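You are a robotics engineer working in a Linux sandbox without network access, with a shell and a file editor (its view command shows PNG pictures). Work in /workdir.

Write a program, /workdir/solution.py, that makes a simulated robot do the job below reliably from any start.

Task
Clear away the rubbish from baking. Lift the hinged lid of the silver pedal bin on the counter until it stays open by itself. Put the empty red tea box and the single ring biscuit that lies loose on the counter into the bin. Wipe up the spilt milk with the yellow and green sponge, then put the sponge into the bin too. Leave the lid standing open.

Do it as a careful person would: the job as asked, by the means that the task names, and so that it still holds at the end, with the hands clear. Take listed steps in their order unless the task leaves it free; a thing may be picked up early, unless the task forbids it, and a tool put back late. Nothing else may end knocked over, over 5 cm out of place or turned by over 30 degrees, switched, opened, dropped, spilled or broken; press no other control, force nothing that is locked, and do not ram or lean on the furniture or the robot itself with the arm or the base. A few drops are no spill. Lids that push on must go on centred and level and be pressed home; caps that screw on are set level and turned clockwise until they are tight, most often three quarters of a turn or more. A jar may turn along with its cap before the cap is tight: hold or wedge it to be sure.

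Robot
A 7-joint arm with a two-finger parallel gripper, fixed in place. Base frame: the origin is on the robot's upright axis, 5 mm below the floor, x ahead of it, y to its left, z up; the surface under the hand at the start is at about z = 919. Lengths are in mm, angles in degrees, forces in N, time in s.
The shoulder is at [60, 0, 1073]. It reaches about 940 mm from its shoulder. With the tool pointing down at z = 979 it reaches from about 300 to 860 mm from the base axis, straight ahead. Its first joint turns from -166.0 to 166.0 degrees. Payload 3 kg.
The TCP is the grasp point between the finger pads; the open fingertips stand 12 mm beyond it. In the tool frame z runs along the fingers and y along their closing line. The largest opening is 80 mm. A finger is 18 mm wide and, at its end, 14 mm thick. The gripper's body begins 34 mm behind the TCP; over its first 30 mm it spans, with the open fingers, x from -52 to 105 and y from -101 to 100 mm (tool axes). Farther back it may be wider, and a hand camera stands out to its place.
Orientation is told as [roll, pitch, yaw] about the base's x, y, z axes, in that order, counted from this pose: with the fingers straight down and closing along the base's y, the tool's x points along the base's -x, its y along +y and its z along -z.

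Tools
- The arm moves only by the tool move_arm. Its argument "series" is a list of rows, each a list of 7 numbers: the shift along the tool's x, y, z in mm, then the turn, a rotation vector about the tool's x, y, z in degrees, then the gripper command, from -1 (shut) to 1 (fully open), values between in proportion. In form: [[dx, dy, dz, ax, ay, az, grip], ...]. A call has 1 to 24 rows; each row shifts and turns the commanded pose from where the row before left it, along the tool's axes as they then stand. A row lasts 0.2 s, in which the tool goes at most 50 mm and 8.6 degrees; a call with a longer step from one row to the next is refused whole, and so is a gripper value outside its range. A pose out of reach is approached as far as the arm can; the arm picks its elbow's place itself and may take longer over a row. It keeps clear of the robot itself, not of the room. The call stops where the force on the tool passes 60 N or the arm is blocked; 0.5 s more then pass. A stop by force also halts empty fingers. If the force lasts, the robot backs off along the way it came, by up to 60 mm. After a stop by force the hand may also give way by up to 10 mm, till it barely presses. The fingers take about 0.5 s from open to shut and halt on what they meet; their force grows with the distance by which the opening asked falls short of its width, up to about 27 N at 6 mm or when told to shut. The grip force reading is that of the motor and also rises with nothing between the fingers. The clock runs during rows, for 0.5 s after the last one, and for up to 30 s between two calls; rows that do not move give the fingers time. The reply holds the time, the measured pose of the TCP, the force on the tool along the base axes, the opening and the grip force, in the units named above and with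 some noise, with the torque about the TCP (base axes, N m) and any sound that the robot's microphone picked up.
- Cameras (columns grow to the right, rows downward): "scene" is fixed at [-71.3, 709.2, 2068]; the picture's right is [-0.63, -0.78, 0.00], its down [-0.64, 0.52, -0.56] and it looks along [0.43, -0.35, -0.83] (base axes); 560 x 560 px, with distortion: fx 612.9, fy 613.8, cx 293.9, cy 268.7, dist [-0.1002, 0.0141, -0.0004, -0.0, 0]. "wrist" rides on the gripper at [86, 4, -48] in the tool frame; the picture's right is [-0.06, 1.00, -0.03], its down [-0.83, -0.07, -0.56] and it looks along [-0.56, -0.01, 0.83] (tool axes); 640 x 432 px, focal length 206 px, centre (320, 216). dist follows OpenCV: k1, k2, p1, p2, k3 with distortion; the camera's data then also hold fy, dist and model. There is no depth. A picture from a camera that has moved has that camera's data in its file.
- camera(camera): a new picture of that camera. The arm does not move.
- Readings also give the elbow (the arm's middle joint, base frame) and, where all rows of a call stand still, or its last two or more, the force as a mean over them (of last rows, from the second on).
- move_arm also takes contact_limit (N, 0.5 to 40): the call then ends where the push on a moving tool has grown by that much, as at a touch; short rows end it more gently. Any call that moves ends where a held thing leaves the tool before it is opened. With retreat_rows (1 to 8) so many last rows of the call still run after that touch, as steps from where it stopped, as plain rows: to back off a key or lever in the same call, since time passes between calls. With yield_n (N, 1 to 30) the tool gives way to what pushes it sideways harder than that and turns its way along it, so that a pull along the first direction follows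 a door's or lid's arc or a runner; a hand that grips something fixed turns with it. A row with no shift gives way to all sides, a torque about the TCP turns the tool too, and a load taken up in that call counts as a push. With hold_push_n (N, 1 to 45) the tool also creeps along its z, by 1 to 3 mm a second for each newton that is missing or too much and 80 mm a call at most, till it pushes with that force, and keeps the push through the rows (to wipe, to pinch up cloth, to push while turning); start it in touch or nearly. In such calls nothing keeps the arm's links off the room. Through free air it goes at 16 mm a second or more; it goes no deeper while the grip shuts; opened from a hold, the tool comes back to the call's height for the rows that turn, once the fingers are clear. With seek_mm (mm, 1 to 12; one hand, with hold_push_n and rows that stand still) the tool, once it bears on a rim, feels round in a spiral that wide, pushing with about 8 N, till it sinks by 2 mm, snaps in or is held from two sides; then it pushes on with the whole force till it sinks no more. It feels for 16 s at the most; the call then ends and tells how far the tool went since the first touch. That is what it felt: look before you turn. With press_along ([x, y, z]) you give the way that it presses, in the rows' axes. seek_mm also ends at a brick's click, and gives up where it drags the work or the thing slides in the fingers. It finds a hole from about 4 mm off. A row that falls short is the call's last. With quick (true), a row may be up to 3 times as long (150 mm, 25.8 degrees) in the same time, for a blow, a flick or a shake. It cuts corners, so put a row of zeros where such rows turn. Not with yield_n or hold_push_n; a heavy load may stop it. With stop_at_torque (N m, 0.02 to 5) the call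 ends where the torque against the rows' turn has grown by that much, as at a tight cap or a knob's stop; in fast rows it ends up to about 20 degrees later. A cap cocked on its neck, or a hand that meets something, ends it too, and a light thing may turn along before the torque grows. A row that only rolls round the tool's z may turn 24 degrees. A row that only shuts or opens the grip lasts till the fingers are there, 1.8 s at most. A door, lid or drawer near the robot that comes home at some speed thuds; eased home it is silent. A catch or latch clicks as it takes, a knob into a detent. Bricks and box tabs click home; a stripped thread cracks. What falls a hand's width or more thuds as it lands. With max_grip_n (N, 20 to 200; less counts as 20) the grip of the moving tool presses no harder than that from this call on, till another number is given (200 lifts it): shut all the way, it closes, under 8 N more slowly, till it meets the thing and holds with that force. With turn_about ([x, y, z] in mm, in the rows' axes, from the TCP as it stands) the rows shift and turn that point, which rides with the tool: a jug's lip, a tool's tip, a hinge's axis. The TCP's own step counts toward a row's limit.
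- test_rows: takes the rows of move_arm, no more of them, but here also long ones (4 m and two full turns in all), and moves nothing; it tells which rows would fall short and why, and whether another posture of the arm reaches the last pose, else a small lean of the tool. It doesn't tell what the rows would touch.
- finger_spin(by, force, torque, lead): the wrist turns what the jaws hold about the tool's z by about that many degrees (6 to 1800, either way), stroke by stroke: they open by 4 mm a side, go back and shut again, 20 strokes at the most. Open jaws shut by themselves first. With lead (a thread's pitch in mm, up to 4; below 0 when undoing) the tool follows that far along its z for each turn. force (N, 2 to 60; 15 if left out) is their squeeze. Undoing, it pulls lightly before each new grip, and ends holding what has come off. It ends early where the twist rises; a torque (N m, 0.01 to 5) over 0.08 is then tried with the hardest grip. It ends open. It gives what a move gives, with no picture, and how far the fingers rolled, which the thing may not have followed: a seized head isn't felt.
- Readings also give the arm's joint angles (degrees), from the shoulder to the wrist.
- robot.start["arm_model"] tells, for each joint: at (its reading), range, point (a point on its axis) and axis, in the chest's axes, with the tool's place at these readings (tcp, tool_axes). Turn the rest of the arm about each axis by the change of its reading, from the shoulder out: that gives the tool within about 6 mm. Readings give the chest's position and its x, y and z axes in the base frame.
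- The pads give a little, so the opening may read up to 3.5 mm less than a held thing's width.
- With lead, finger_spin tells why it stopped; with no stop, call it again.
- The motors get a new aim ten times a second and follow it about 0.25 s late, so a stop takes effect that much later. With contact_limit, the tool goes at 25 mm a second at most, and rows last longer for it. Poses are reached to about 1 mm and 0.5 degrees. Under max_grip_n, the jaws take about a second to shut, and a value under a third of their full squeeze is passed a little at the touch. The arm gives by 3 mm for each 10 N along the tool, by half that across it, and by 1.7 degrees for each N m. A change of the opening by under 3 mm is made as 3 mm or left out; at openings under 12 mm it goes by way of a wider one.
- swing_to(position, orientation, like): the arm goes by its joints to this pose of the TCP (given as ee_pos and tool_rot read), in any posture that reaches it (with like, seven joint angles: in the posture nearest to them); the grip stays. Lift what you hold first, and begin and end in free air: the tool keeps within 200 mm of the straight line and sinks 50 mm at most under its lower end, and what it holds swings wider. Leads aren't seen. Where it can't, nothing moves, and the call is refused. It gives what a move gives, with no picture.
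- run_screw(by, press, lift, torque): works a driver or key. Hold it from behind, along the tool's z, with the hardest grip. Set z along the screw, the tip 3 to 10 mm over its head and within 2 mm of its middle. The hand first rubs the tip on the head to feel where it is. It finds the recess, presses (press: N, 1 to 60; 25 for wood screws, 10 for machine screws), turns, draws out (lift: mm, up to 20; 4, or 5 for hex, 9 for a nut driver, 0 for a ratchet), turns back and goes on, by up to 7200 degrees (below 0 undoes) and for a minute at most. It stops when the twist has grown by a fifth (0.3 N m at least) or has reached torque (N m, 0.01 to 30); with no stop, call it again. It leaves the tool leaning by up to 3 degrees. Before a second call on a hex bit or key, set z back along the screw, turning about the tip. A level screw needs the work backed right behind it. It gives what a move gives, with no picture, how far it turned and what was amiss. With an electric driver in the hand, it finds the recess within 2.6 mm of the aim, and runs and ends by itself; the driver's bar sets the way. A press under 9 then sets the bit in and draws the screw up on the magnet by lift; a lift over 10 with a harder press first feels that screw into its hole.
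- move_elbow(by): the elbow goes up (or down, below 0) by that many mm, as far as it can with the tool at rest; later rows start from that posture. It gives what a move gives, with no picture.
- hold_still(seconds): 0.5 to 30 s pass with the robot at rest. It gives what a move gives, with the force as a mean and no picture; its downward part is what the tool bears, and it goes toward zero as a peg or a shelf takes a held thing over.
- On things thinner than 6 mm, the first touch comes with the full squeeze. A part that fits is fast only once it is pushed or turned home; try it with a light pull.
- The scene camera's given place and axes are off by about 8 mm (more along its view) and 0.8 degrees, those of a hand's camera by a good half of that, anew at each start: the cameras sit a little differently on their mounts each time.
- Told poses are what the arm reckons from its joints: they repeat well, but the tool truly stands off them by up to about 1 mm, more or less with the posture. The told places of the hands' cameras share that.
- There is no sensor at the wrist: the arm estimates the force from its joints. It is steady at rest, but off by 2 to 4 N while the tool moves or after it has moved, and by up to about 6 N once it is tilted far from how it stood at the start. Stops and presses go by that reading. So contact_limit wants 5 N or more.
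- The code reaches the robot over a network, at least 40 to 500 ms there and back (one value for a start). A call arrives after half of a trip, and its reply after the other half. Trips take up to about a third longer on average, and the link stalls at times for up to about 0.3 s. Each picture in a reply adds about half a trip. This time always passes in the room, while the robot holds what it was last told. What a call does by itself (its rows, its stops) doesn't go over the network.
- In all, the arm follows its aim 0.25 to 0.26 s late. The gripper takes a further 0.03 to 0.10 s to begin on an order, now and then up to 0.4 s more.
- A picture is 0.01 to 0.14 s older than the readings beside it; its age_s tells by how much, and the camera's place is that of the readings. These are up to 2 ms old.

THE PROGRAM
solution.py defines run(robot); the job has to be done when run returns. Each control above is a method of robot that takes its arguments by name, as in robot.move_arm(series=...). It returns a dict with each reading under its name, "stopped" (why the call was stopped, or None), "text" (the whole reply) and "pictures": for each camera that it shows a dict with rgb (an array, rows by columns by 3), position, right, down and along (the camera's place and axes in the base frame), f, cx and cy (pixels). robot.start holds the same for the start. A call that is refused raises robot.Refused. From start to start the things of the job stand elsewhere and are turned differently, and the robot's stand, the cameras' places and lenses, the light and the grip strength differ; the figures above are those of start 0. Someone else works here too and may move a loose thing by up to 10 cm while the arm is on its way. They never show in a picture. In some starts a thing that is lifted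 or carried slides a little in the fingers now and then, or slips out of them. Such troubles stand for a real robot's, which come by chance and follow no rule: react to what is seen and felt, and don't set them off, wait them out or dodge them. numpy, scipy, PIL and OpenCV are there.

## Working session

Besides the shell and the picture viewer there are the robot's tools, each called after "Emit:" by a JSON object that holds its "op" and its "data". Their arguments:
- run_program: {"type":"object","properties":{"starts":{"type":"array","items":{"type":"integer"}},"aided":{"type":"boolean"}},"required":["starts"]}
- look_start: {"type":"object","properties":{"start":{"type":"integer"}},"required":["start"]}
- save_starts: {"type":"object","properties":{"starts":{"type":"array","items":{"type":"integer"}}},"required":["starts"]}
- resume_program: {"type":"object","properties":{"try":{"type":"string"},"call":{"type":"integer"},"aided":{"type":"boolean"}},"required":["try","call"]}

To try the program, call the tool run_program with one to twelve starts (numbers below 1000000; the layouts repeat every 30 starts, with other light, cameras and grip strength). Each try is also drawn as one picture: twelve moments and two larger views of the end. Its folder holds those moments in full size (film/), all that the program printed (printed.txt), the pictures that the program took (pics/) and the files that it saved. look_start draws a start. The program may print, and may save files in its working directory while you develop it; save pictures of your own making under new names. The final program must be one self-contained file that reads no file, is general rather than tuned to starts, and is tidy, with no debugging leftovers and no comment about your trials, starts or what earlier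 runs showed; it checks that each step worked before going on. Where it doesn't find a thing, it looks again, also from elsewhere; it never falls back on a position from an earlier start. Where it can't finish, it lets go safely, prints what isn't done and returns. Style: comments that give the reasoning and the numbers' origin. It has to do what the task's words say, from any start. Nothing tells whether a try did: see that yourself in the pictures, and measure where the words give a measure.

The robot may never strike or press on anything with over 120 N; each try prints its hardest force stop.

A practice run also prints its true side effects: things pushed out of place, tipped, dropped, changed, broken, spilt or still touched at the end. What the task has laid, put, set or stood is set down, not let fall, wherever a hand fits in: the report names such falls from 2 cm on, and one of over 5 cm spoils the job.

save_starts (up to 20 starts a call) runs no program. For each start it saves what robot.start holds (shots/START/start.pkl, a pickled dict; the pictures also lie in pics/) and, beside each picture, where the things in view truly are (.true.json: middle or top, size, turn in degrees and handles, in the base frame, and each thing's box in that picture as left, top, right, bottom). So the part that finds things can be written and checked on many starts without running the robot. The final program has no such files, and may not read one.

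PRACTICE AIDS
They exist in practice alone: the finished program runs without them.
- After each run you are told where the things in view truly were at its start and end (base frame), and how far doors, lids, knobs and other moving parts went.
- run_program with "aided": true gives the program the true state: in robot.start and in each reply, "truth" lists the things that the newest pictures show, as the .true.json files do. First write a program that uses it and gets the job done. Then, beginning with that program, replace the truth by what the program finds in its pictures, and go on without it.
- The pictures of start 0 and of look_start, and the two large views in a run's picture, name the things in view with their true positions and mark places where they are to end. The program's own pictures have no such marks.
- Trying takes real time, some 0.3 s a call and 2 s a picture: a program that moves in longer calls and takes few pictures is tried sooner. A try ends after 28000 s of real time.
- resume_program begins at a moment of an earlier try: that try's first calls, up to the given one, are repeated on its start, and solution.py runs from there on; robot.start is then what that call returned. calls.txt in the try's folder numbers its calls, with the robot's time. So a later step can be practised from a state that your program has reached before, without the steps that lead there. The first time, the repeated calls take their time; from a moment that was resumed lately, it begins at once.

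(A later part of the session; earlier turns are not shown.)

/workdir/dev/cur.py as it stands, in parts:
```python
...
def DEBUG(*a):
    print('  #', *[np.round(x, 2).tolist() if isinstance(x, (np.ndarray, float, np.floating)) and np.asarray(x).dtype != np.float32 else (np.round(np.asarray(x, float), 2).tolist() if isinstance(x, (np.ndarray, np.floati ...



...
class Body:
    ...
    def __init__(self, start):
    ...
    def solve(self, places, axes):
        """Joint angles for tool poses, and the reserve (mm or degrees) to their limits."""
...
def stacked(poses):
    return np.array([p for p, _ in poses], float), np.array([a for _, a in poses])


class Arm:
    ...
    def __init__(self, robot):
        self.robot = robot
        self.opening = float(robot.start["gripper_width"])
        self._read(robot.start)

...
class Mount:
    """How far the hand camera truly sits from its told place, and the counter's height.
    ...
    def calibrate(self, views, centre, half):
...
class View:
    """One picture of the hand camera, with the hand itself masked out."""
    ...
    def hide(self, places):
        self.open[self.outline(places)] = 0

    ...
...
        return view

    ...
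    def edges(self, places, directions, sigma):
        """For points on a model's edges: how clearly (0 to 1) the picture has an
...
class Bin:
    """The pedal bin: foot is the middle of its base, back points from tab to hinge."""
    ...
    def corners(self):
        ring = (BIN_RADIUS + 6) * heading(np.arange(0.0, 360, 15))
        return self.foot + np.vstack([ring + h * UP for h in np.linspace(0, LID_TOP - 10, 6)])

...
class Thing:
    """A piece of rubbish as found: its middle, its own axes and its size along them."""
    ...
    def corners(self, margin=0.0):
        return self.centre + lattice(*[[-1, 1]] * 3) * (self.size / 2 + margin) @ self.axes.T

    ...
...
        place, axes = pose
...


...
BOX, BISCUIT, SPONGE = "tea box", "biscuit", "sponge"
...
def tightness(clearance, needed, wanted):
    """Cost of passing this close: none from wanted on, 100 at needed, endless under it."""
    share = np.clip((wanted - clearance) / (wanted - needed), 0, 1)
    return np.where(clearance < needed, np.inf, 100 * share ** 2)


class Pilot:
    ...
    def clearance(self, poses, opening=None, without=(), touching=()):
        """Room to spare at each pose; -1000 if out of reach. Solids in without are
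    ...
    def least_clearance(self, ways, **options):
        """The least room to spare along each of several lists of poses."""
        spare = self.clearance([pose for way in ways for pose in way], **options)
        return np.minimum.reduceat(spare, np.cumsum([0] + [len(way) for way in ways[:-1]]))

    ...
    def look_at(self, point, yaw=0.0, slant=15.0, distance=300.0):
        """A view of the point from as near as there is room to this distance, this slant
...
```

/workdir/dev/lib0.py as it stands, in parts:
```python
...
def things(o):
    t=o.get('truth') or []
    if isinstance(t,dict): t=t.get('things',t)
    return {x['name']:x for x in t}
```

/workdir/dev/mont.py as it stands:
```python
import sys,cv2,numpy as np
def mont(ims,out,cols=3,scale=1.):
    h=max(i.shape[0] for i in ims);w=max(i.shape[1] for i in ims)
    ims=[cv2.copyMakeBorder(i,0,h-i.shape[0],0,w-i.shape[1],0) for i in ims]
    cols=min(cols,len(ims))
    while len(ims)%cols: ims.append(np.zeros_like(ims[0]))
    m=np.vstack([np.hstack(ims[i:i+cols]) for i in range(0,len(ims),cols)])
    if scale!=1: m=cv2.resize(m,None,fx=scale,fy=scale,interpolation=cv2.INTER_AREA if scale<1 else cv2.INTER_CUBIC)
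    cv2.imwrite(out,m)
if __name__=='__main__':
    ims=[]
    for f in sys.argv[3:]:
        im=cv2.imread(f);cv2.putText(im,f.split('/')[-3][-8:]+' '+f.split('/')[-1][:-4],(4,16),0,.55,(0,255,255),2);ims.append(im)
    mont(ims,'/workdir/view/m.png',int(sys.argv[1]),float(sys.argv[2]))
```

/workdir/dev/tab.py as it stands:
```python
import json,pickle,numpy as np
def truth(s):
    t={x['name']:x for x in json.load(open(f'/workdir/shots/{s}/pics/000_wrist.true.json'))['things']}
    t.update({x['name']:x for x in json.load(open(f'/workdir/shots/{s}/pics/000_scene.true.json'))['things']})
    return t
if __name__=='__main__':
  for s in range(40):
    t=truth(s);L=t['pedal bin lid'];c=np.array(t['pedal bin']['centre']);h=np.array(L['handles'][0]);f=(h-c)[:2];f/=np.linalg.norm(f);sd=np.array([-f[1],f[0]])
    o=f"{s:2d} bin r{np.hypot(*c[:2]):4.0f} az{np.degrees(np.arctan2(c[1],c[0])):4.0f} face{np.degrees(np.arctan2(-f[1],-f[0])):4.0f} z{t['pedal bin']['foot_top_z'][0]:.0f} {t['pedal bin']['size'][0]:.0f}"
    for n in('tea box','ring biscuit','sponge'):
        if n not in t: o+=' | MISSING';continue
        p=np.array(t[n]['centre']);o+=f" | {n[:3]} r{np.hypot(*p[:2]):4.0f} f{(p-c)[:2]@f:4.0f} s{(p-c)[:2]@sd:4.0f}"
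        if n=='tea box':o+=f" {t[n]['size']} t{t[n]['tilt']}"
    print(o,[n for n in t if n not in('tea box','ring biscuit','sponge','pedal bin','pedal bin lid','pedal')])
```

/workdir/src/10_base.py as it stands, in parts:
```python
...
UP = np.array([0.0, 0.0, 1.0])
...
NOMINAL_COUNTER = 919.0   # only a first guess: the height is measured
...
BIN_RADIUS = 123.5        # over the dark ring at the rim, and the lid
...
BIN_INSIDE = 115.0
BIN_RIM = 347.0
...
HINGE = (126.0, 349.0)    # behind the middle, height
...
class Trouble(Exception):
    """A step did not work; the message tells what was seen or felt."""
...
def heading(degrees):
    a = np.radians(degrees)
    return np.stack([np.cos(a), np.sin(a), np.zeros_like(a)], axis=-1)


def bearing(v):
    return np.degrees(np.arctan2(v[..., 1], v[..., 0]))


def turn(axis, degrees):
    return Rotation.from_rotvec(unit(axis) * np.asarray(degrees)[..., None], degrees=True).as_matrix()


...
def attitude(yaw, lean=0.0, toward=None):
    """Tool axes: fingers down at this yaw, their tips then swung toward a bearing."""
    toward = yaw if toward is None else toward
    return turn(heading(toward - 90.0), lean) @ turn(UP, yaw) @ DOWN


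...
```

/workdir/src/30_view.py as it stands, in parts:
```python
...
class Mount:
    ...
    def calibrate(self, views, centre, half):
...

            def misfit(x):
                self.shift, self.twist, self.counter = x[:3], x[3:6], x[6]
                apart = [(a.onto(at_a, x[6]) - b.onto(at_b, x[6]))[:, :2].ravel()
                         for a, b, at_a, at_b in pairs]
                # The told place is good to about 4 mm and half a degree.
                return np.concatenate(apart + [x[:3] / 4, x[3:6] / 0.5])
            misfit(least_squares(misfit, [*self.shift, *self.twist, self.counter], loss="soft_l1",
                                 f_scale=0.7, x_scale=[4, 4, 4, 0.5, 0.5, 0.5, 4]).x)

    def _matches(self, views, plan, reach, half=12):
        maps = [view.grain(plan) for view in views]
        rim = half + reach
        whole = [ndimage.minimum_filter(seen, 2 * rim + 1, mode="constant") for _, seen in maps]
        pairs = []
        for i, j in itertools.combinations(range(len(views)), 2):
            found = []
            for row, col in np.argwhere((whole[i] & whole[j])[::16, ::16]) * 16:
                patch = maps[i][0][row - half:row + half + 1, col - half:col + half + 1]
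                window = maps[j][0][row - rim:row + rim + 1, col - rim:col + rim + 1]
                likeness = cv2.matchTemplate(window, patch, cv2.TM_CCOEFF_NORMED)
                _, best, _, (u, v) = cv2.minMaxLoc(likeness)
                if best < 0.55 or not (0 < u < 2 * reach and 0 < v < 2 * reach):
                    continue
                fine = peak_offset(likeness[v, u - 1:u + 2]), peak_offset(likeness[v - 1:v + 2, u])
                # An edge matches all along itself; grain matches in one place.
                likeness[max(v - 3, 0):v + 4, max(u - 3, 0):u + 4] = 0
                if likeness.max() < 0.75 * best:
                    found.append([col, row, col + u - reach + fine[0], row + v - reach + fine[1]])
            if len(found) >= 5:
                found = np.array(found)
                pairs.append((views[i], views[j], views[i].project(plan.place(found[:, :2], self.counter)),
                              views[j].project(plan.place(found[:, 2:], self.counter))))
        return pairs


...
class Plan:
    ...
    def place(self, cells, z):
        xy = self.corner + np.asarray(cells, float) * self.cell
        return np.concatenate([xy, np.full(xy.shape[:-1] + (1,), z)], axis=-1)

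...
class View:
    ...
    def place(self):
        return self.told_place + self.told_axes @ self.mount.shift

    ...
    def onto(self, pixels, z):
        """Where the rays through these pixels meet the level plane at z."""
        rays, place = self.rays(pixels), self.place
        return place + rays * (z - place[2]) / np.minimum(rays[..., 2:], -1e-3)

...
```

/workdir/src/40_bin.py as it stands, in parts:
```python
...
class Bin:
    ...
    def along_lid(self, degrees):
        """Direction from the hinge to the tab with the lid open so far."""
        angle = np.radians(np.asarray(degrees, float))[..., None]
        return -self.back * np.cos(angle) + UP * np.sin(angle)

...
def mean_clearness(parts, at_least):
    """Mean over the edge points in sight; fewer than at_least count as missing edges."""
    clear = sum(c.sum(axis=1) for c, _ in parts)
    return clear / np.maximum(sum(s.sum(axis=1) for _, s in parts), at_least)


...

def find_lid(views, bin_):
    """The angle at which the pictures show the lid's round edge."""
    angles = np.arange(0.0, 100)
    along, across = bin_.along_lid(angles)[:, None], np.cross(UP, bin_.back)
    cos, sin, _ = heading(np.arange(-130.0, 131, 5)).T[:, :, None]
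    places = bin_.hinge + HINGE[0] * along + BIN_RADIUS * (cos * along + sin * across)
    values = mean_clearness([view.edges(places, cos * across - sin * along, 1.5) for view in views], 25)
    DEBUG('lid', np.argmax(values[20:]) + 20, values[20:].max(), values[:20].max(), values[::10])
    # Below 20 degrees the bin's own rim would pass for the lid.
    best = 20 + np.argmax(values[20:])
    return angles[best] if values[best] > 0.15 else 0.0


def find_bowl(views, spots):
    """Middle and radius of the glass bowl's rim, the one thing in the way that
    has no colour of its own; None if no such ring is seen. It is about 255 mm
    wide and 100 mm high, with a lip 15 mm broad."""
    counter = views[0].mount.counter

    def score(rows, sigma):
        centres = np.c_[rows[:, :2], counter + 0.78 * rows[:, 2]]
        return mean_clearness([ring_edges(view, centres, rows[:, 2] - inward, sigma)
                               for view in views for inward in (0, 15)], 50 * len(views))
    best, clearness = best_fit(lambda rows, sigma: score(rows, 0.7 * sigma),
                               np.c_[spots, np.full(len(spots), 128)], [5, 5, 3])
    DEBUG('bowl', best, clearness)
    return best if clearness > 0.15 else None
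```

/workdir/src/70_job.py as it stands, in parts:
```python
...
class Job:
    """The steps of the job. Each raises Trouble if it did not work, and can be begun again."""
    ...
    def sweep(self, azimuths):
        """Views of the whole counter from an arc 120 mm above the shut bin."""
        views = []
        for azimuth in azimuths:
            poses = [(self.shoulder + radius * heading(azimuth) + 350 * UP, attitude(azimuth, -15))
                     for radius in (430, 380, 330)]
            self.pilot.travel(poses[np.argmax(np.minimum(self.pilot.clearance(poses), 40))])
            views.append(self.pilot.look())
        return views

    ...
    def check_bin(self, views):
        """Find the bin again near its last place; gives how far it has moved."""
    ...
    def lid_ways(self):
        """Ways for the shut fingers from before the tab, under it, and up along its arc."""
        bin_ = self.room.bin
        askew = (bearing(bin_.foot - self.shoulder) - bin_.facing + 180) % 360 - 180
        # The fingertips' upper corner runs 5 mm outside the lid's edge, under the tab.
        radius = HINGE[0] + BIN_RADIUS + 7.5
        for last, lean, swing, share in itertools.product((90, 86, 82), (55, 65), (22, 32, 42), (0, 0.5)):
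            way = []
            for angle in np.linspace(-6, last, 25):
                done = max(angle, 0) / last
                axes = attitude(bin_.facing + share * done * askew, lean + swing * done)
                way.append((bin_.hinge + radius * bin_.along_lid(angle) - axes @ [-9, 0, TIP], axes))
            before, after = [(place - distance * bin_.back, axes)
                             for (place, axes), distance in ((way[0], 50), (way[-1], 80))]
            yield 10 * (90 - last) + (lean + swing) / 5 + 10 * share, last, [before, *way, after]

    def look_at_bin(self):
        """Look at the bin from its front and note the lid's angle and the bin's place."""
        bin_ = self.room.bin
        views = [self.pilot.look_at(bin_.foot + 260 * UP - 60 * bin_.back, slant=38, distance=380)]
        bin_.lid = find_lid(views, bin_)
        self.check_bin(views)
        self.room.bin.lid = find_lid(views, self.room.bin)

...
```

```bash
            if np.linalg.norm(grip[0] - aimed_at[0]) < 15 and np.linalg.norm(turn_between(grip[1], aimed_at[1])) < 20:
                break
        else:
            raise Trouble("it is seen somewhere else each time")
        above = backed_off(grip, STAND_OFF)
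        arm.move([above], step=20)
        if arm.follow([grip], step=5, contact_limit=6):
            arm.jaws(SPONGE_SQUEEZED if name == SPONGE else 0)
            side = int(np.argmax(np.abs(grip[1][:, 1] @ thing.axes)))
            DEBUG('gripped', name, arm.width, arm.reply['grasp_force'], thing.size[side])
            if name == SPONGE or abs(arm.width - thing.size[side]) < 11:
                pilot.load = room.things.pop(name).held_from(arm.pose)
                arm.move([raised(grip, 15), above], step=15)
                DEBUG_LOOK(pilot)
                return down
        arm.jaws(OPEN)
        arm.move([above], step=20)
        raise Trouble("the fingers did not close round it")

    def let_go(self):
        """Open the jaws, and note where the load then is."""
        load, self.pilot.load = self.pilot.load, None
        if load is not None:
            self.room.things[load.name] = load.seen_from(self.arm.pose)
        self.arm.jaws(OPEN)

    def set_down(self, down):
        """Lower the load until the counter is felt, let go and back away."""
        self.pilot.travel(raised(down, 35))
        self.arm.follow([raised(down, 10)], step=5, contact_limit=6)
        self.arm.follow([raised(down, -8)], step=1.5, contact_limit=5)
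        DEBUG('down', self.arm.place - down[0])
        self.let_go()
        self.arm.move([backed_off(self.arm.pose, STAND_OFF)], step=20)

    def take(self, name):
        """Get a thing into its final grip; False if it turns out to be in the bin."""
        for _ in range(5):
            self.find(name)
            if name in self.binned:
                return False
            down = self.pick_up(name)
            if down is None:
                return True
            self.set_down(down)
        raise Trouble("it does not come to lie so that it can be taken")

    # ---- into the bin

    def landing(self):
        """Where the next thing is to lie: on the highest of what is in the bin."""
        tops = [platform(thing) for name, thing in self.room.things.items() if name in self.binned]
        return max(tops + [self.room.bin.foot + BIN_FLOOR * UP], key=lambda top: top[2])

    def release_pose(self):
        """The pose in the bin that brings the load closest over its landing."""
        pilot, load, bin_, landing = self.pilot, self.pilot.load, self.room.bin, self.landing()
        azimuth = bearing(bin_.foot - self.shoulder)

        def poses(rows):
            tilts = Rotation.from_rotvec(np.c_[rows[:, 4:], 0 * rows[:, 0]], degrees=True).as_matrix()
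            return list(zip(rows[:, :3], tilts @ turn(UP, rows[:, 3]) @ DOWN))

        def score(rows):
            places, axes = stacked(poses(rows))
            middles = places + axes @ load.centre
            gap = middles[:, 2] - load.height / 2 - landing[2] - 2
            spare = pilot.clearance(poses(rows), opening=OPEN, touching=self.binned)
            return -(gap ** 2 / np.where(gap > 0, 20, 0.5) + (flat_distance(middles, landing) / 2) ** 2
                     + np.sum((rows[:, 4:] / 1.5) ** 2, axis=1) + 30 * np.maximum(5 - spare, 0)
                     + ((rows[:, 3] - azimuth - 30) / 50) ** 2)
        # A box that is let go aslant would topple.
        tilt = 0 if load.name == BOX else 3
        row, _ = max((climb(score, [*(bin_.foot + 12 * heading(yaw) + 220 * UP), yaw, 0, 0],
                            [4, 4, 6, 10, tilt, tilt], 4) for yaw in azimuth + np.arange(-90, 181, 45)),
                     key=lambda fit: fit[1])
        DEBUG('release', row - [*bin_.foot, azimuth, 0, 0], 'landing', landing - bin_.foot, _)
        return poses(row[None])[0]

    def way_in(self, release):
        """Stations from beside the bin, over its rim, to just inside its mouth.

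        That high up the arm is too short to hold the hand upright: it comes in
        with the fingers leaning outward and rights them as it sinks.
        """
        bin_, (place, axes) = self.room.bin, release
        azimuth = bearing(bin_.foot - self.shoulder)
        over = place * FLAT + (bin_.foot[2] + BIN_RIM) * UP
        hang = self.pilot.load.centre[2] + self.pilot.load.height / 2
        options = []
        for lean, extra, short, last_lean, aside in itertools.product(
                (0, 15, 30, 45, 60), (30, 55), (0, 0.6), (0, 10, 20), (-45, 0)):
            cos, sin, _ = heading(float(lean))
            slanted, nearly_upright = turn(heading(azimuth - 90), np.array([lean, min(lean, last_lean)])) @ axes
            high = over + (hang * cos + 30 * sin + extra) * UP - short * hang * sin * heading(azimuth)
            stations = [(high - 190 * heading(azimuth - aside), slanted), (high, slanted),
                        (over + 30 * UP, nearly_upright), (over - 45 * UP, axes)]
            options.append((lean / 5 + extra / 10 + last_lean / 5 + aside / 10, stations))
        costs, ways = zip(*options)
        outer = self.pilot.least_clearance([way[:1] + straight(way[0], way[1:3], 20) for way in ways])
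        inner = self.pilot.least_clearance([straight(way[2], way[3:], 15) for way in ways], touching=self.binned)
        costs = costs + tightness(outer, 8, 25) + tightness(inner, 2, 6)
        if np.isinf(costs.min()):
            raise Trouble("no way into the bin is in reach")
        DEBUG('way in', costs.min(), outer[np.argmin(costs)], inner[np.argmin(costs)], lean_of(ways[np.argmin(costs)]))
        return ways[np.argmin(costs)]

    def put_in_bin(self):
        """Lower the load into the bin, let go, and see where it has come to lie."""
        pilot, arm, name = self.pilot, self.arm, self.pilot.load.name
        release = self.release_pose()
        beside, high, mouth, inside = self.way_in(release)
        pilot.travel(beside)
        DEBUG_LOOK(pilot)
        arm.move([high], step=25)
        arm.move([mouth], step=20)
        DEBUG_LOOK(pilot)
        arm.follow([inside, release], step=5, contact_limit=6)
        if arm.place[2] > release[0][2] + 25:
            arm.move([inside, mouth, high, beside][int(arm.place[2] > inside[0][2]):], step=15)
            raise Trouble("the hand met something on its way into the bin")
        DEBUG_LOOK(pilot)
        self.let_go()
        self.binned.add(name)
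        arm.move([raised(release, 70)], step=15)
        views = [pilot.look()]
        arm.move([inside, mouth], step=15)
        views.append(pilot.look())
        arm.move([high, beside], step=30)
        if not self.find_in_bin(name, views):
            del self.room.things[name]

    def throw_away(self, name):
        if self.pilot.load is not None or self.take(name):
            self.put_in_bin()

    # ---- the milk

    def strokes(self):
        """Poses to and fro over the milk, along the sponge's length, in lanes half its width apart."""
        load = self.pilot.load
        level = self.mount.counter + load.centre[2] + load.height / 2
        options = []
        for yaw, beyond in itertools.product(range(0, 360, 15), (20, 5, -10, -25)):
            along, across, _ = (self.milk @ turn(UP, yaw)).T
            ends = (along.min() + along.max()) / 2 + np.array([-1, 1]) * max(np.ptp(along) / 2 + beyond, 25)
            spread = max(np.ptp(across) - 24, 0)
            lanes = (across.min() + across.max()) / 2 + np.linspace(-0.5, 0.5, int(spread / 30) + 2) * spread
            way = [(turn(UP, yaw) @ [end, lane, level], attitude(yaw))
                   for number, lane in enumerate(lanes) for end in ends[::(-1) ** number]]
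            options.append((4 * len(lanes) - beyond, way))
        costs, ways = zip(*options)
        spare = self.pilot.least_clearance([straight(raised(way[0], 60), way + [raised(way[-1], 40)], 30)
                                            for way in ways], without=["counter"])
        costs = costs + tightness(spare, 8, 30) + self.pilot.effort([way[0] for way in ways])
        if np.isinf(costs.min()):
            raise Trouble("there is no room for the hand over the milk")
        DEBUG('strokes', costs.min(), spare[np.argmin(costs)], len(ways[np.argmin(costs)]))
        return ways[np.argmin(costs)]

    def wipe(self):
        pilot, arm = self.pilot, self.arm
        if self.milk is None:
            raise Trouble("no milk is seen")
        if not self.take(SPONGE):
            raise Trouble("the sponge has fallen into the bin")
        for _ in range(4):
            first, *rest = self.strokes()
            pilot.travel(raised(first, 40))
            arm.follow([raised(first, -3)], step=3, contact_limit=5)
            DEBUG('touch', arm.place - first[0], arm.reply['wrist_force'])
            wiped = arm.follow(rest, step=12, hold_push_n=5)
            DEBUG('wiped', arm.place - rest[-1][0], arm.reply['wrist_force'], arm.width)
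            arm.move([raised(arm.pose, 40)], step=15)
            middle = self.milk.mean(axis=0)
            views = [self.of_counter(pilot.look_at(middle, yaw, slant, 260)) for yaw, slant in ((40, 20), (0, -10), (-30, 25))]
            left = find_traces(views, self.room.counter, self.milk)
            if wiped and left is None:
                return
            self.milk = self.milk if left is None else left
        raise Trouble("some milk is still seen")

    # ---- after trouble

    def recover(self, trouble):
        """Leave the hand empty and open; what it still holds is set down on the counter."""
        load = self.pilot.load
        if load is None or isinstance(trouble, Slipped):
            self.let_go()
            if load is not None:
                fallen = self.room.things[load.name]
                drop = fallen.centre[2] - fallen.height / 2 - self.mount.counter
                self.room.things[load.name] = Thing(load.name, fallen.centre - drop * UP, fallen.axes, fallen.size)
            return
        raise trouble

    def attempt(self, step, tries=4):
        """Run a step until it works; gives its last trouble if it never does."""
        for _ in range(tries):
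            try:
                return step()
            except Trouble as trouble:
                print(f"  trouble: {trouble}")
                last = trouble
                self.recover(trouble)
        return last


def run(robot):
    job = Job(robot)
    steps = [("look round", job.survey),
             ("open the lid", job.open_lid),
             ("put the tea box into the bin", lambda: job.throw_away(BOX)),
             ("put the biscuit into the bin", lambda: job.throw_away(BISCUIT)),
             ("wipe up the milk", job.wipe),
             ("put the sponge into the bin", lambda: job.throw_away(SPONGE)),
             ("leave the lid open", job.open_lid)]
    for title, step in steps:
        trouble = job.attempt(step)
        print(f"NOT DONE: {title}: {trouble}" if trouble else f"done: {title}")
        DEBUG('time', job.arm.reply['time'], time.process_time())
        if trouble:
            return
E
cat >> src/15_debug.py <<'E'

import pickle
TRUTH = {}
COUNT = [0]


def DEBUG_VIEW(pilot, reply, view):
    TRUTH.update({x['name']: x for x in reply.get('truth') or []})
    m = pilot.mount
    COUNT[0] += 1
    P = dict(reply['pictures']['wrist'])
    P.update(tcp=pilot.arm.place, R=pilot.arm.axes, width=pilot.arm.width, truth=dict(TRUTH), mount=(m.shift, m.twist, m.counter, m.white),
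             load=pilot.load and vars(pilot.load), bin=pilot.room.bin and vars(pilot.room.bin), things={k: vars(v) for k, v in pilot.room.things.items()})
    pickle.dump(P, open(f'v{COUNT[0]:03d}.pkl', 'wb'))
    note = ''
    if pilot.load is not None:
        t = TRUTH.get({'biscuit': 'ring biscuit'}.get(pilot.load.name, pilot.load.name))
        if t:
            note = ('load off', ((np.array(t['centre']) - pilot.arm.place) @ pilot.arm.axes - pilot.load.centre).round(1).tolist(), t.get('tilt'), pilot.arm.width, pilot.arm.reply['grasp_force'])
    DEBUG(f'view {COUNT[0]}', pilot.arm.reply['time'], pilot.arm.reply['joint angles'], *note)


def DEBUG_LOOK(pilot):
    pilot.look()


def DEBUG_THING(name, thing):
    t = TRUTH.get({'biscuit': 'ring biscuit'}.get(name, name))
    if t:
        DEBUG('ERR', name, *(['none; true', t['centre']] if thing is None else [thing.centre - t['centre'], thing.size - t['size'] if 'size' in t else '', thing.upright, t.get('tilt')]))


def DEBUG_BIN(b):
    t = TRUTH.get('pedal bin')
    if t:
        DEBUG('ERR bin', b.foot - [*t['centre'][:2], t['foot_top_z'][0]], (b.facing - t['yaw']) % 180 - 90)


E
python3 - <<'E'
s=open('src/10_base.py').read()
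s=s.replace("LID_TOP = 380.0\n","LID_TOP = 380.0\nLID_STAYS = 76.0          # degrees from which the lid stands by itself\n")
s=s.replace("TIP = 12.0                # fingertips beyond the TCP\n","TIP = 12.0                # fingertips beyond the TCP\nSTAND_OFF = 75.0          # from here the hand comes straight in to a grip\nSPONGE_SQUEEZED = 0.0\n")
s=s.replace("import itertools","import copy\nimport itertools")
open('src/10_base.py','w').write(s)
s=open('src/30_view.py').read()
s=s.replace('''    def colours(self''','''    def without(self, *bodies):
        """A copy of the view in which these convex bodies are masked out."""
        view = copy.copy(self)
        view.open = self.open.copy()
        for corners in bodies:
            view.hide(corners)
        return view

    def through(self, window):
        """A copy of the view that shows only what lies behind this window."""
        view = copy.copy(self)
        view.open = self.open * self.outline(window)
        return view

    def colours(self''',1)
open('src/30_view.py','w').write(s)
s=open('src/45_things.py').read()
s=s.replace('''

class Looks:''','''
    def balls(self):
        """Small balls all along its edges."""
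        edge = lattice(np.linspace(-1, 1, 7), [-1, 1], [-1, 1])
        points = np.vstack([np.roll(edge, axis, axis=1) for axis in range(3)]) * (self.size / 2 - 3)
        return np.c_[self.centre + points @ self.axes.T, np.full(len(points), 5)]

    def held_from(self, pose):
        """The thing in the frame of a tool at this pose."""
        place, axes = pose
        return Thing(self.name, (self.centre - place) @ axes, axes.T @ self.axes, self.size)

    def seen_from(self, pose):
        """The held thing in the room, with the tool at this pose."""
        place, axes = pose
        return Thing(self.name, place + axes @ self.centre, axes @ self.axes, self.size)


class Looks:''',1)
s=s.replace("def find_block(views, name, near, within, base, size=None):","def find_block(views, name, near, within, base, size=None, last=None):")
s=s.replace('''        for row in rows[np.argsort(-score(rows, 3.0))[:3]]:
''','''        rows = rows[np.argsort(-score(rows, 3.0))[:3]]
        # Both look the same after half a turn about their height.
        for axes in () if last is None else (last.axes, last.axes * [-1, -1, 1]):
            if axes[2] @ rest[2] > 0.9:
                rows[-1] = [*last.centre[:2], bearing(axes @ rest[0]), *usual]
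        for row in rows:
''')
s=s.replace('''
    def inside(self, places):''','''        self._bare_round = plan.cell * cv2.distanceTransform(self.bare.astype(np.uint8), cv2.DIST_L2, 5)
        self._bare_share = blur(self.bare, 40 / plan.cell)

    def bare_round(self, places):
        """How far the counter is bare on all sides."""
        return sample(self._bare_round, self.plan.cells(places))

    def amid_bare(self, places):
        return sample(self._bare_share, self.plan.cells(places)) > 0.15

    def inside(self, places):''',1)
s=s.replace('def find_milk(views, counter, taken):','def find_milk(views, room, shoulder):').replace(" taken tells the places where other things stand.\"\"\"\n    plan = counter.plan","\"\"\"\n    counter, plan = room.counter, room.counter.plan")
s=s.replace("usable = (count >= 2) & (counter.inside(places) > 0)","usable = (count >= 2) & (counter.inside(places) > 0) & (flat_distance(places, shoulder) < 900)")
s=s.replace("if taken(places[core]).mean() > 0.3 or usable[shore].mean() < 0.7:","if (usable[shore].mean() < 0.7 or counter.amid_bare(places[shore]).mean() < 0.7\n                    or np.median(room.distance(places[core], [\"counter\"])) < -20):")
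s=s.rstrip('\n')+'''


def find_traces(views, counter, milk):
    """Places in and round the puddle that are still as pale as milk, or None."""
    plan = Plan(milk.mean(axis=0), 150, 2.5)
    places = plan.places(views[0].mount.counter)
    pale, count = paleness(views, plan)
    stone = np.median(pale[count > 0])
    near = flat_distance(places[:, :, None], milk[::3]).min(axis=2) < 40
    left = cv2.morphologyEx(((pale > 0.45 * stone) & near).astype(np.uint8), cv2.MORPH_OPEN, np.ones((2, 2))) > 0
    DEBUG('traces', left.sum() * 6.25, stone, (count[near] > 1).mean())
    return places[left] if left.sum() * plan.cell ** 2 > 60 else None


'''
open('src/45_things.py','w').write(s)
E
grep -n "calibrate" dev/t*.py; cat > build.sh <<'E'
#!/bin/sh
cd /workdir; cat src/*.py > solution.py; cp solution.py dev/cur.py; python3 -c "import solution"
E
chmod +x build.sh; ./build.sh; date
```

```text
dev/t1.py:8:    t=time.time();M.calibrate(V,[450,150],800);t1=time.time()
dev/t2.py:11:M.calibrate(V,[450,150],800);print(M.shift,M.twist,M.counter)
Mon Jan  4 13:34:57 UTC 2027
```

Emit:
{"op": "run_program", "data": {"starts": [0], "aided": true}}

```text
start 0: the program ran to its end; ended at 89 s after 48 calls; force stops 0; side effects: sponge was laid on the spill, not wiped over it; picture: runs/019_start0/film.png
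truly, at the start (base frame, mm): pedal bin lid middle [335.0, 554.0, 1282.0], turned to -0.0 degrees (shut 0.0, open 94.0); ring biscuit middle [559.0, 159.0, 926.0], turned 114.0 degrees; pedal bin middle [335.0, 554.0, 1092.0], turned -27.0 degrees; tea box middle [819.0, 157.0, 957.0], turned 119.0 degrees; sponge middle [512.0, -10.0, 936.0]
truly, at the end (base frame, mm): pedal bin lid middle [335.0, 554.0, 1282.0], turned to -0.0 degrees (shut 0.0, open 94.0); ring biscuit middle [559.0, 159.0, 926.0], turned 114.0 degrees; pedal bin middle [335.0, 554.0, 1092.0], turned -27.0 degrees; tea box middle [819.0, 157.0, 957.0], turned 119.0 degrees; sponge middle [512.0, -10.0, 936.0]
truly, parts that move: pedal bin lid turns from 0 (shut) to 94 (open) degrees: -0 at the start, -0 to -0 on the way, -0 at the end
  # view 1 6.3 [-32.3, 5.7, -31.6, 54.6, 2.8, 135.4, -2.5]
  # view 2 9.2 [-15.0, 4.8, -16.6, 55.3, 1.1, 135.1, -1.1]
  # view 3 12.1 [1.6, 5.0, -1.8, 54.5, 0.3, 135.6, -0.2]
  # view 4 15.2 [18.4, 5.1, 13.1, 54.6, -1.1, 135.4, 0.9]
  # view 5 18.3 [35.2, 5.2, 27.9, 55.3, -2.1, 135.0, 2.1]
  # view 6 21.4 [53.1, 6.6, 42.7, 54.4, -4.1, 135.8, 3.9]
  # bin [426.65, 165.38] 0.08 0.13
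  trouble: the bin is not seen
  # view 7 39.0 [-33.3, 5.7, -30.0, 54.8, 2.8, 135.6, -2.2]
  # view 8 41.8 [-16.2, 4.5, -15.2, 55.7, 0.7, 134.8, -1.1]
  # view 9 44.7 [0.5, 4.7, -0.4, 55.1, -0.2, 135.2, -0.1]
  # view 10 47.7 [17.3, 5.6, 14.3, 53.7, -0.9, 136.0, 1.4]
  # view 11 50.7 [34.3, 4.9, 29.0, 55.7, -2.6, 134.8, 1.7]
  # view 12 53.5 [52.1, 6.4, 43.8, 54.8, -4.2, 135.4, 3.9]
  # bin [476.52, -164.38] 0.06 0.15
  trouble: the bin is not seen
  # view 13 70.5 [-33.4, 5.5, -30.0, 55.2, 2.1, 135.1, -2.1]
  # view 14 73.5 [-16.2, 4.2, -15.0, 55.9, 0.9, 134.9, -1.0]
  # view 15 76.3 [0.4, 4.6, -0.2, 55.2, -0.4, 135.2, 0.0]
  # view 16 79.2 [16.9, 4.9, 14.5, 54.6, -0.8, 135.4, 0.8]
  # view 17 82.2 [34.0, 5.0, 29.4, 55.7, -2.7, 134.8, 2.1]
  # view 18 85.1 [52.0, 6.9, 44.1, 54.1, -4.1, 135.8, 4.2]
  trouble: too little of the counter's grain is seen to measure its height
  trouble: no free way was found
NOT DONE: look round: no free way was found
  # time 88.7 9.13
```

```bash
cd /workdir/dev && cat > ld.py <<'E'
import pickle,glob,time,sys
import cur
from cur import *
from mont import mont
np.set_printoptions(suppress=True,precision=1,linewidth=200)
SH=np.array([60,0,1073.])
def raw(run,i): return pickle.load(open(glob.glob(f'/workdir/runs/{run}')[0]+f'/v{i:03d}.pkl','rb'))
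def mount_of(P):
    M=Mount();M.shift,M.twist,M.counter,M.white=P['mount'];return M
def thing(d): return Thing(d['name'],d['centre'],d['axes'],d['size'])
def view(P,M=None):
    v=View(P,M or mount_of(P),(P['tcp'],P['R']),P['width'])
    if P['load']: v.hide(thing(P['load']).seen_from(v.pose).corners(8))
    return v
def bin_of(P):
    b=Bin(P['bin']['foot'],P['bin']['facing']);b.lid=P['bin']['lid'];return b
def bgr(P,label=''):
    im=P['rgb'][...,::-1].astype(np.uint8).copy();cv2.putText(im,str(label),(4,22),0,.8,(0,255,255),2);return im
if __name__=='__main__':
    ims=[]
    for a in sys.argv[3:]:
        r,ii=a.split(':')
        for part in ii.split(','):
            lo,_,hi=part.partition('-')
            for i in range(int(lo),int(hi or lo)+1): ims.append(bgr(raw(r,i),f"{r.split('start')[-1]}:{i}"))
    mont(ims,'/workdir/view/m.png',int(sys.argv[1]),float(sys.argv[2]))
E
cat > t9.py <<'E'
from ld import *
M=Mount();V=[view(raw('019_start0',i),M) for i in range(1,7)]
M.calibrate(V,[450,150],800);print(M.shift,M.twist,M.counter)
M.__init__();M.calibrate(V,[398,90],800);print(M.shift,M.twist,M.counter)
print(pickle.load(open('cal.pkl','rb'))[0])
st,S,T=pickle.load(open(f'../runs/010_start0/shots.pkl','rb'))
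print(S[2]['tcp'],S[2]['position'],V[2].pose[0],V[2].told_place)
E
python3 t9.py; python3 ld.py 3 0.7 019_start0:1-6; cat t3.py
```

```text
[ -18.  -204.7  -29.9] [-0.3  0.4 -0.2] 1205.3282354621906
[ -17.3 -196.    -7.2] [-0.3  0.4 -0.2] 1161.649325672563
(array([-2.3,  1.4, -2.9]), array([-0.2,  0.4, -0.2]), np.float64(921.4502233688015), array([336. , 559.1, 921.5]))
[ 490.2    0.3 1423.4] [ 419.6    3.2 1492.1] [ 489.7    0.4 1424.3] [ 419.3    2.9 1493.7]
from cur import *
import pickle,time,sys
from mont import mont
np.set_printoptions(suppress=True,precision=1,linewidth=200)
cal=pickle.load(open('cal.pkl','rb'));ims=[]
for s in range(12):
    st,S,T=pickle.load(open(f'../runs/010_start{s}/shots.pkl','rb'));B=Body(st);M=Mount();M.shift,M.twist,M.counter,_=cal[s]
    V=[View(P,M,(P['tcp'],P['R']),P['width']) for P in S]
    sp=lattice(range(-400, 900, 16), range(-900, 900, 16));sp=sp[abs(flat_distance(sp,B.shoulder)-620)<220]
    b=find_bin(V,sp,B.shoulder,True)
    print(s,b.foot[:2]-T['pedal bin']['centre'][:2],round(b.facing-90-T['pedal bin']['yaw'],1))
    for v in V:v.hide(b.corners())
    sp=lattice(range(-400, 1200, 12), range(-1000, 1100, 12));sp=sp[(abs(flat_distance(sp,B.shoulder)-750)<400)&(flat_distance(sp,b.foot)<800)&(flat_distance(sp,b.foot)>240)]
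    bw=find_bowl(V,sp)
    pl=Plan(b.foot+heading(b.facing-100)*380,470,2)
    R=[v.from_above(pl) for v in V];A=np.array([np.where(m[...,None],r,np.nan) for r,m in R])
    im=np.nan_to_num(np.nanmedian(A,0)).astype(np.uint8)[...,::-1].copy()
    if bw is not None: cv2.circle(im,pl.cells(bw).astype(int),int(bw[2]/2),(0,255,0))
    ims.append(im)
mont(ims,'../view/m.png',4)
```

View /workdir/view/m.png

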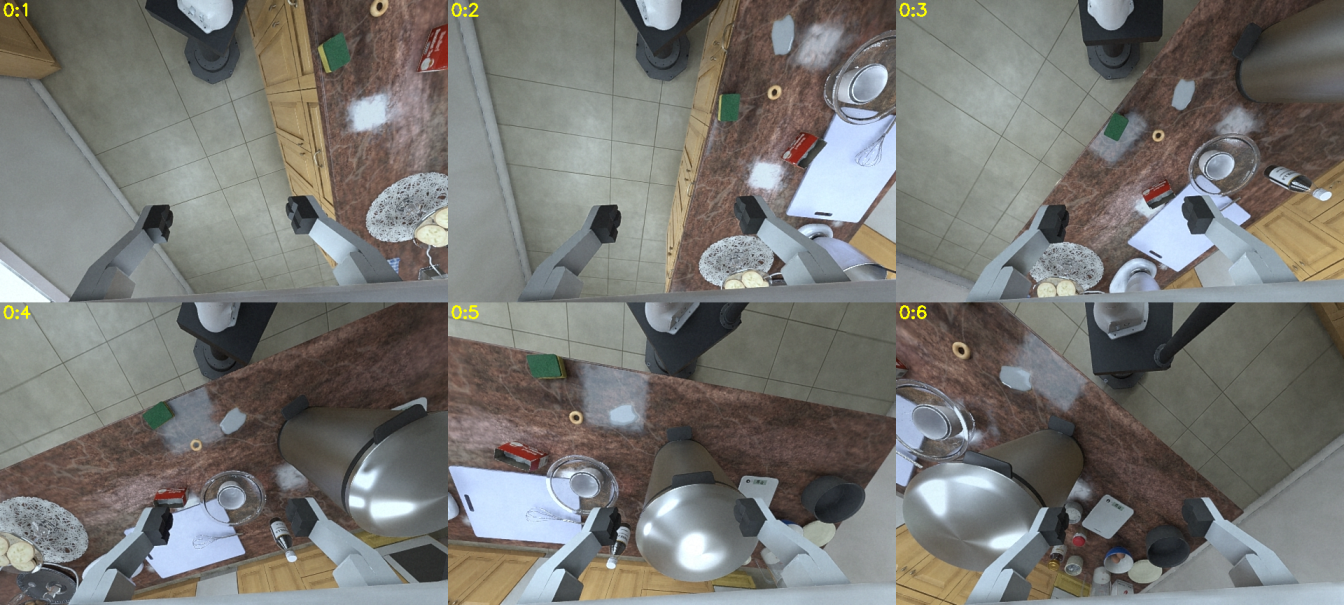

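```bash
cd /workdir && python3 - <<'E'
s=open('src/30_view.py').read()
i=s.index("            def misfit(x):");j=s.index("    def _matches")
s=s[:i]+'''            def misfit(x):
                self.shift, self.twist, self.counter = x[:3], x[3:6], x[6]
                # As seen from 500 mm: a plane nearer the cameras is not to fit better for that alone.
                apart = np.concatenate([(a.onto(at_a, x[6]) - b.onto(at_b, x[6]))[:, :2].ravel()
                                        * 1000 / (a.place[2] + b.place[2] - 2 * x[6]) for a, b, at_a, at_b in pairs])
                # Far misses count less. The told place is good to about 4 mm and
                # half a degree, the counter's nominal height to about 10 mm.
                return np.concatenate([apart / (1 + (apart / 0.7) ** 2) ** 0.3,
                                       x[:3] / 4, x[3:6] / 0.5, [(x[6] - NOMINAL_COUNTER) / 10]])
            misfit(least_squares(misfit, [*self.shift, *self.twist, self.counter],
                                 x_scale=[4, 4, 4, 0.5, 0.5, 0.5, 4]).x)

'''+s[j:]
open('src/30_view.py','w').write(s)
E
./build.sh; cd dev; python3 t9.py; cat > t1.py <<'E'
from ld import *
for s in range(12):
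    st,S,T=pickle.load(open(f'../runs/010_start{s}/shots.pkl','rb'));M=Mount()
    V=[View(P,M,(P['tcp'],P['R']),P['width']) for P in S];M.calibrate(V,[398,90],800);print(s,M.shift,M.twist,round(M.counter-T['pedal bin']['foot_top_z'][0],1))
E
python3 t1.py
```

```text
[-0.9  4.5  0.1] [-0.3  0.4 -0.4] 912.1996345631093
[-0.7  4.3  0.4] [-0.3  0.4 -0.4] 911.8705235751597
(array([-2.3,  1.4, -2.9]), array([-0.2,  0.4, -0.2]), np.float64(921.4502233688015), array([336. , 559.1, 921.5]))
[ 490.2    0.3 1423.4] [ 419.6    3.2 1492.1] [ 489.7    0.4 1424.3] [ 419.3    2.9 1493.7]
0 [ 1.7  5.5 -2.3] [-0.2  0.5 -0.8] -4.0
1 [-6.3 -0.5 -0.6] [ 0.3 -0.1  0.3] -1.0
2 [2.6 3.5 1.5] [ 0.4  0.  -0.1] -6.3
3 [ 0.5 -1.1 -3.9] [-0.3 -0.2  0.7] 13.3
4 [-1.6  0.7 -1.2] [ 0.2 -0.3 -0.3] -4.1
5 [-3.3 -1.6  7.6] [ 0.3 -0.1 -0.3] -5.4
6 [-3.4  2.7  0.2] [0.4 0.1 0.4] -0.2
7 [3.  4.2 3.8] [-0.2 -0.3 -0.1] 0.5
8 [ -4.9  10.  -10.1] [ 0.4 -0.6  0.3] 0.3
9 [ 5.6 -3.3 -4.6] [ 0.  -0.  -0.5] 12.5
10 [ 4.   3.3 -0.7] [ 0.1  0.  -0.7] 11.0
11 [ 5.6 -2.9 -0.4] [ 0.  -0.4  0.4] -6.9
```

Emit:
{"op": "run_program", "data": {"starts": [0], "aided": true}}

```text
start 0: the program ran to its end; ended at 104 s after 45 calls; force stops 0; side effects: sponge was laid on the spill, not wiped over it; picture: runs/020_start0/film.png
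truly, at the start (base frame, mm): pedal bin lid middle [335.0, 554.0, 1282.0], turned to -0.0 degrees (shut 0.0, open 94.0); ring biscuit middle [559.0, 159.0, 926.0], turned 114.0 degrees; pedal bin middle [335.0, 554.0, 1092.0], turned -27.0 degrees; tea box middle [819.0, 157.0, 957.0], turned 119.0 degrees; sponge middle [512.0, -10.0, 936.0]
truly, at the end (base frame, mm): pedal bin lid middle [335.0, 554.0, 1282.0], turned to -0.0 degrees (shut 0.0, open 94.0); ring biscuit middle [559.0, 159.0, 926.0], turned 114.0 degrees; pedal bin middle [335.0, 554.0, 1092.0], turned -27.0 degrees; tea box middle [819.0, 157.0, 957.0], turned 119.0 degrees
truly, parts that move: pedal bin lid turns from 0 (shut) to 94 (open) degrees: -0 at the start, -0 to -0 on the way, -0 at the end; pedal turns from 0 (shut) to 6 (open) degrees: -0 at the start, -0 to -0 on the way, -0 at the end
 # ERR sponge [11.18, -8.54, -21.98]  2 None
  # ring [575.9, 152.5, 24.25] [1.38, 0.15, 0.18, 0.09]
  # ERR biscuit [16.9, -6.5, -19.61] [-9.5, -9.5, -0.51] 2 0
  # milk [426.02, 250.42, 898.14] 7437.5 0.86 -0.43 0.01
  # view 7 41.1 [24.3, -22.8, 2.8, 133.9, 8.5, 67.8, -81.0]
  # view 8 45.5 [22.8, -52.8, 10.6, 162.5, 13.1, 48.2, -10.4]
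  # view 9 49.6 [2.9, -22.3, 25.9, 129.8, 12.8, 72.4, 58.6]
  # view 10 54.7 [13.9, 28.2, 27.2, 76.1, -8.9, 111.5, 6.7]
  # bin [335.9, 553.12] 0.33 0.27
  # ERR bin [0.9, -0.88, 0.13] 0.48
  # tea box [821.61, 156.64, 120.0, 131.0, 57.0, 77.0] 0.53 0.25 [0.53, 0.41, 0.41, 0.26]
  # ERR tea box [2.61, -0.36, 0.63] [1.0, -4.0, 1.0] 2 0
  # sponge [511.09, -10.58, 147.5, 92.25, 63.25, 31.25] 0.94 0.72 [0.94, 0.19, 0.09, 0.29]
  # ERR sponge [-0.91, -0.58, -1.25]  2 None
  # ring [559.9, 157.0, 23.5] [1.34, 0.1, 0.09, 0.09]
  # ERR biscuit [0.9, -2.0, 1.12] [-11.0, -11.0, -1.02] 2 0
  # milk [412.3, 249.5, 919.13] 6956.25 0.9 -0.43 0.01
  # mount [-3.19, -0.19, -1.46] [-0.35, 0.36, -0.12] 919.13
done: look round
  # time 54.7 32.89
  # view 11 79.0 [29.7, -25.7, 20.4, 89.1, 13.3, 95.3, -10.1]
  # lid 44 0.22 0.41 [0.36, 0.13, 0.01, 0.08, 0.15, 0.06, 0.02, 0.02, 0.03, 0.03]
  # bin [334.65, 553.12] 0.3 0.23
  # ERR bin [-0.35, -0.88, 0.13] 1.09
  # lid 44 0.22 0.41 [0.36, 0.12, 0.02, 0.08, 0.14, 0.07, 0.02, 0.04, 0.05, 0.03]
  trouble: the lid's tab is out of reach
  # view 12 85.9 [29.6, -25.8, 20.3, 88.9, 13.3, 95.5, -10.2]
  # lid 44 0.23 0.42 [0.35, 0.14, 0.03, 0.07, 0.14, 0.06, 0.01, 0.05, 0.05, 0.04]
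  # bin [334.65, 552.5] 0.3 0.25
  # ERR bin [-0.35, -1.5, 0.13] 0.56
  # lid 44 0.24 0.44 [0.34, 0.13, 0.03, 0.06, 0.13, 0.06, 0.01, 0.03, 0.03, 0.04]
  trouble: the lid's tab is out of reach
  # view 13 92.6 [33.2, -25.9, 18.1, 89.9, 12.1, 94.6, -9.8]
  # lid 44 0.21 0.43 [0.35, 0.14, 0.03, 0.08, 0.16, 0.06, 0.0, 0.04, 0.04, 0.02]
  # bin [335.28, 552.5] 0.29 0.26
  # ERR bin [0.27, -1.5, 0.13] 0.51
  # lid 44 0.2 0.42 [0.35, 0.14, 0.02, 0.08, 0.16, 0.06, 0.01, 0.03, 0.03, 0.02]
  trouble: the lid's tab is out of reach
  # view 14 99.2 [33.1, -25.3, 18.2, 89.1, 12.3, 95.2, -9.1]
  # lid 44 0.24 0.43 [0.35, 0.14, 0.01, 0.06, 0.13, 0.06, 0.02, 0.02, 0.03, 0.02]
  # bin [335.28, 552.5] 0.3 0.24
  # ERR bin [0.27, -1.5, 0.13] 1.01
  # lid 44 0.22 0.43 [0.35, 0.14, 0.02, 0.07, 0.14, 0.06, 0.01, 0.02, 0.03, 0.03]
  trouble: the lid's tab is out of reach
NOT DONE: open the lid: the lid's tab is out of reach
  # time 103.9 33.75
```

```bash
cd /workdir && python3 - <<'E'
s=open('src/40_bin.py').read()
i=s.index("def find_lid");j=s.index("def find_bowl")
s=s[:i]+'''def find_lid(view, bin_):
    """The lid's angle. It rests only shut or nearly upright; then the mouth is dark."""
    mouth = bin_.foot + 0.8 * BIN_INSIDE * heading(np.arange(0.0, 360, 20)) + BIN_RIM * UP
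    shade = view.rgb.mean(axis=2)
    inside = shade[view.through(mouth).open > 0]
    if len(inside) < 500:
        raise Trouble("the top of the bin is not in sight")
    DEBUG('mouth', np.median(inside), np.median(shade))
    if np.median(inside) > 0.5 * np.median(shade):
        return 0.0
    angles = np.arange(65.0, 100)
    along, across = bin_.along_lid(angles)[:, None], np.cross(UP, bin_.back)
    cos, sin, _ = heading(np.arange(-160.0, 161, 5)).T[:, :, None]
    places = bin_.hinge + HINGE[0] * along + BIN_RADIUS * (cos * along + sin * across)
    values = mean_clearness([view.edges(places, cos * across - sin * along, 1.5)], 25)
    DEBUG('lid', angles[np.argmax(values)], values.max(), values[::5])
    return angles[np.argmax(values)]


'''+s[j:]
open('src/40_bin.py','w').write(s)
s=open('src/70_job.py').read()
s=s.replace('''        views = [self.pilot.look_at(bin_.foot + 260 * UP - 60 * bin_.back, slant=38, distance=380)]
        bin_.lid = find_lid(views, bin_)
        self.check_bin(views)
        self.room.bin.lid = find_lid(views, self.room.bin)''','''        view = self.pilot.look_at(bin_.foot + 260 * UP - 60 * bin_.back, slant=38, distance=380)
        bin_.lid = find_lid(view, bin_)
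        self.check_bin([view])
        self.room.bin.lid = find_lid(view, self.room.bin)''')
s=s.replace('''        for azimuth in azimuths:
            poses = [(self.shoulder + radius * heading(azimuth) + 350 * UP, attitude(azimuth, -15))
                     for radius in (430, 380, 330)]''','''        # On a plain circle, the counter's height could not be told from the camera's place.
        for azimuth, (out, yaw) in zip(azimuths, itertools.cycle(((-45, 15), (45, 15), (-45, -15), (45, -15)))):
            poses = [(self.shoulder + (radius + out) * heading(azimuth) + 350 * UP, attitude(azimuth + yaw, -12))
                     for radius in (420, 360, 300)]''')
open('src/70_job.py','w').write(s)
E
./build.sh; cd dev; cat > fake.py <<'E'
from ld import *
from tab import truth
class FakeRobot:
    def __init__(s,n): s.start=pickle.load(open(f'/workdir/shots/{n}/start.pkl','rb'))
def job_of(n):
    J=Job(FakeRobot(n));T=truth(n);t=T['pedal bin'];J.mount.counter=z0=t['foot_top_z'][0]
    L=T['pedal bin lid'];J.room.bin=Bin(np.array([*t['centre'][:2],z0]),float(bearing(np.array(L['pivot'])-L['handles'][0])))
    b=T['tea box'];J.room.things[BOX]=Thing(BOX,np.array(b['centre']),turn(UP,b['yaw']),np.array(b['size']))
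    b=T['ring biscuit'];J.room.things[BISCUIT]=Thing(BISCUIT,np.array([*b['centre'][:2],z0+8.]),np.eye(3),np.array([48,48,16.]))
    b=T['sponge'];J.room.things[SPONGE]=Thing(SPONGE,np.array([*b['centre'][:2],z0+16.]),np.eye(3),np.array([90,60,32.]))
    return J
E
cat > t10.py <<'E'
from fake import *
for n in range(30):
    J=job_of(n);p=J.pilot;p.arm.width=0
    costs,angles,ways=zip(*J.lid_ways());sp=p.least_clearance(ways,without=['lid'],touching=['bin'])
    c=costs+tightness(sp,3,8);k=np.argmin(c);print(n,k,angles[k],c[k].round(1),sp[k].round(1),p.clearance(ways[k][:1]))
    if n==0: print(p.clearance(ways[0],without=['lid'],touching=['bin']),p.body.solve(*stacked(ways[0][::4])))
E
python3 t10.py
```

```text
0 0 90 inf -1000.0 [42.8]
[   91.5 -1000.     48.     57.4    66.1    75.5    86.     92.4    91.     91.     92.2    94.9    98.8   104.    110.2   117.5   125.6   134.    142.7   152.    161.7   172.    170.7   166.8
   163.1   159.5   170.5] (array([[ 63.6, -49.1,   0. , 159.3,  -0.6,  14.8,   0.7],
       [ 63.6, -39.7,   0. , 146.8,  -0.5,  16.5,   0.6],
       [ 63.6, -37.1,   0. , 137.2,  -0.5,  19.4,   0.5],
       [ 63.6, -30.2,   0. , 125.5,  -0.5,  20.3,   0.5],
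       [ 63.6, -20.3,   0. , 112.3,  -0.4,  19.8,   0.5],
       [ 63.6,  -8.4,   0. ,  97.8,  -0.4,  18.5,   0.4],
       [ 63.6,   5.4,   0. ,  81.5,  -0.4,  17.1,   0.4]]), array([2.8, 4.5, 7.4, 8.3, 7.8, 6.5, 5.1]))
1 0 90 15.4 41.7 [42.8]
2 0 90 15.4 41.7 [42.8]
3 0 90 15.4 41.7 [42.8]
4 0 90 inf -1000.0 [42.8]
5 0 90 inf -1000.0 [42.8]
6 0 90 15.4 41.7 [42.8]
7 2 90 17.4 41.7 [42.8]
8 0 90 15.4 41.7 [42.8]
9 0 90 15.4 41.7 [42.8]
10 0 90 15.4 41.7 [42.8]
11 0 90 15.4 41.8 [42.8]
12 0 90 15.4 41.7 [42.8]
13 0 90 15.4 41.7 [42.8]
14 0 90 15.4 41.7 [42.8]
15 0 90 15.4 41.7 [42.8]
16 0 90 inf -1000.0 [-1000.]
17 0 90 15.4 41.8 [42.8]
18 0 90 15.4 41.7 [42.8]
19 0 90 inf -1000.0 [42.8]
20 0 90 15.4 41.7 [42.8]
21 0 90 inf -1000.0 [42.8]
22 0 90 inf -1000.0 [42.8]
23 0 90 inf -1000.0 [42.8]
24 0 90 inf -1000.0 [42.8]
25 0 90 15.4 41.7 [42.8]
26 0 90 15.4 41.8 [42.8]
27 0 90 15.4 41.7 [42.8]
28 0 90 15.4 41.7 [42.8]
29 2 90 17.4 41.7 [42.8]
```

```bash
cd /workdir && sed -i 's/(90, 86, 82), (55, 65), (22, 32, 42)/(90, 86, 82), (48, 55, 65), (22, 32, 42)/; s/yield 10 \* (90 - last) + (lean + swing) \/ 5/yield 10 * (90 - last) + abs(lean - 55) + swing \/ 5/' src/70_job.py && ./build.sh && cd dev && python3 t10.py | grep -c inf
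```

```text
0
```

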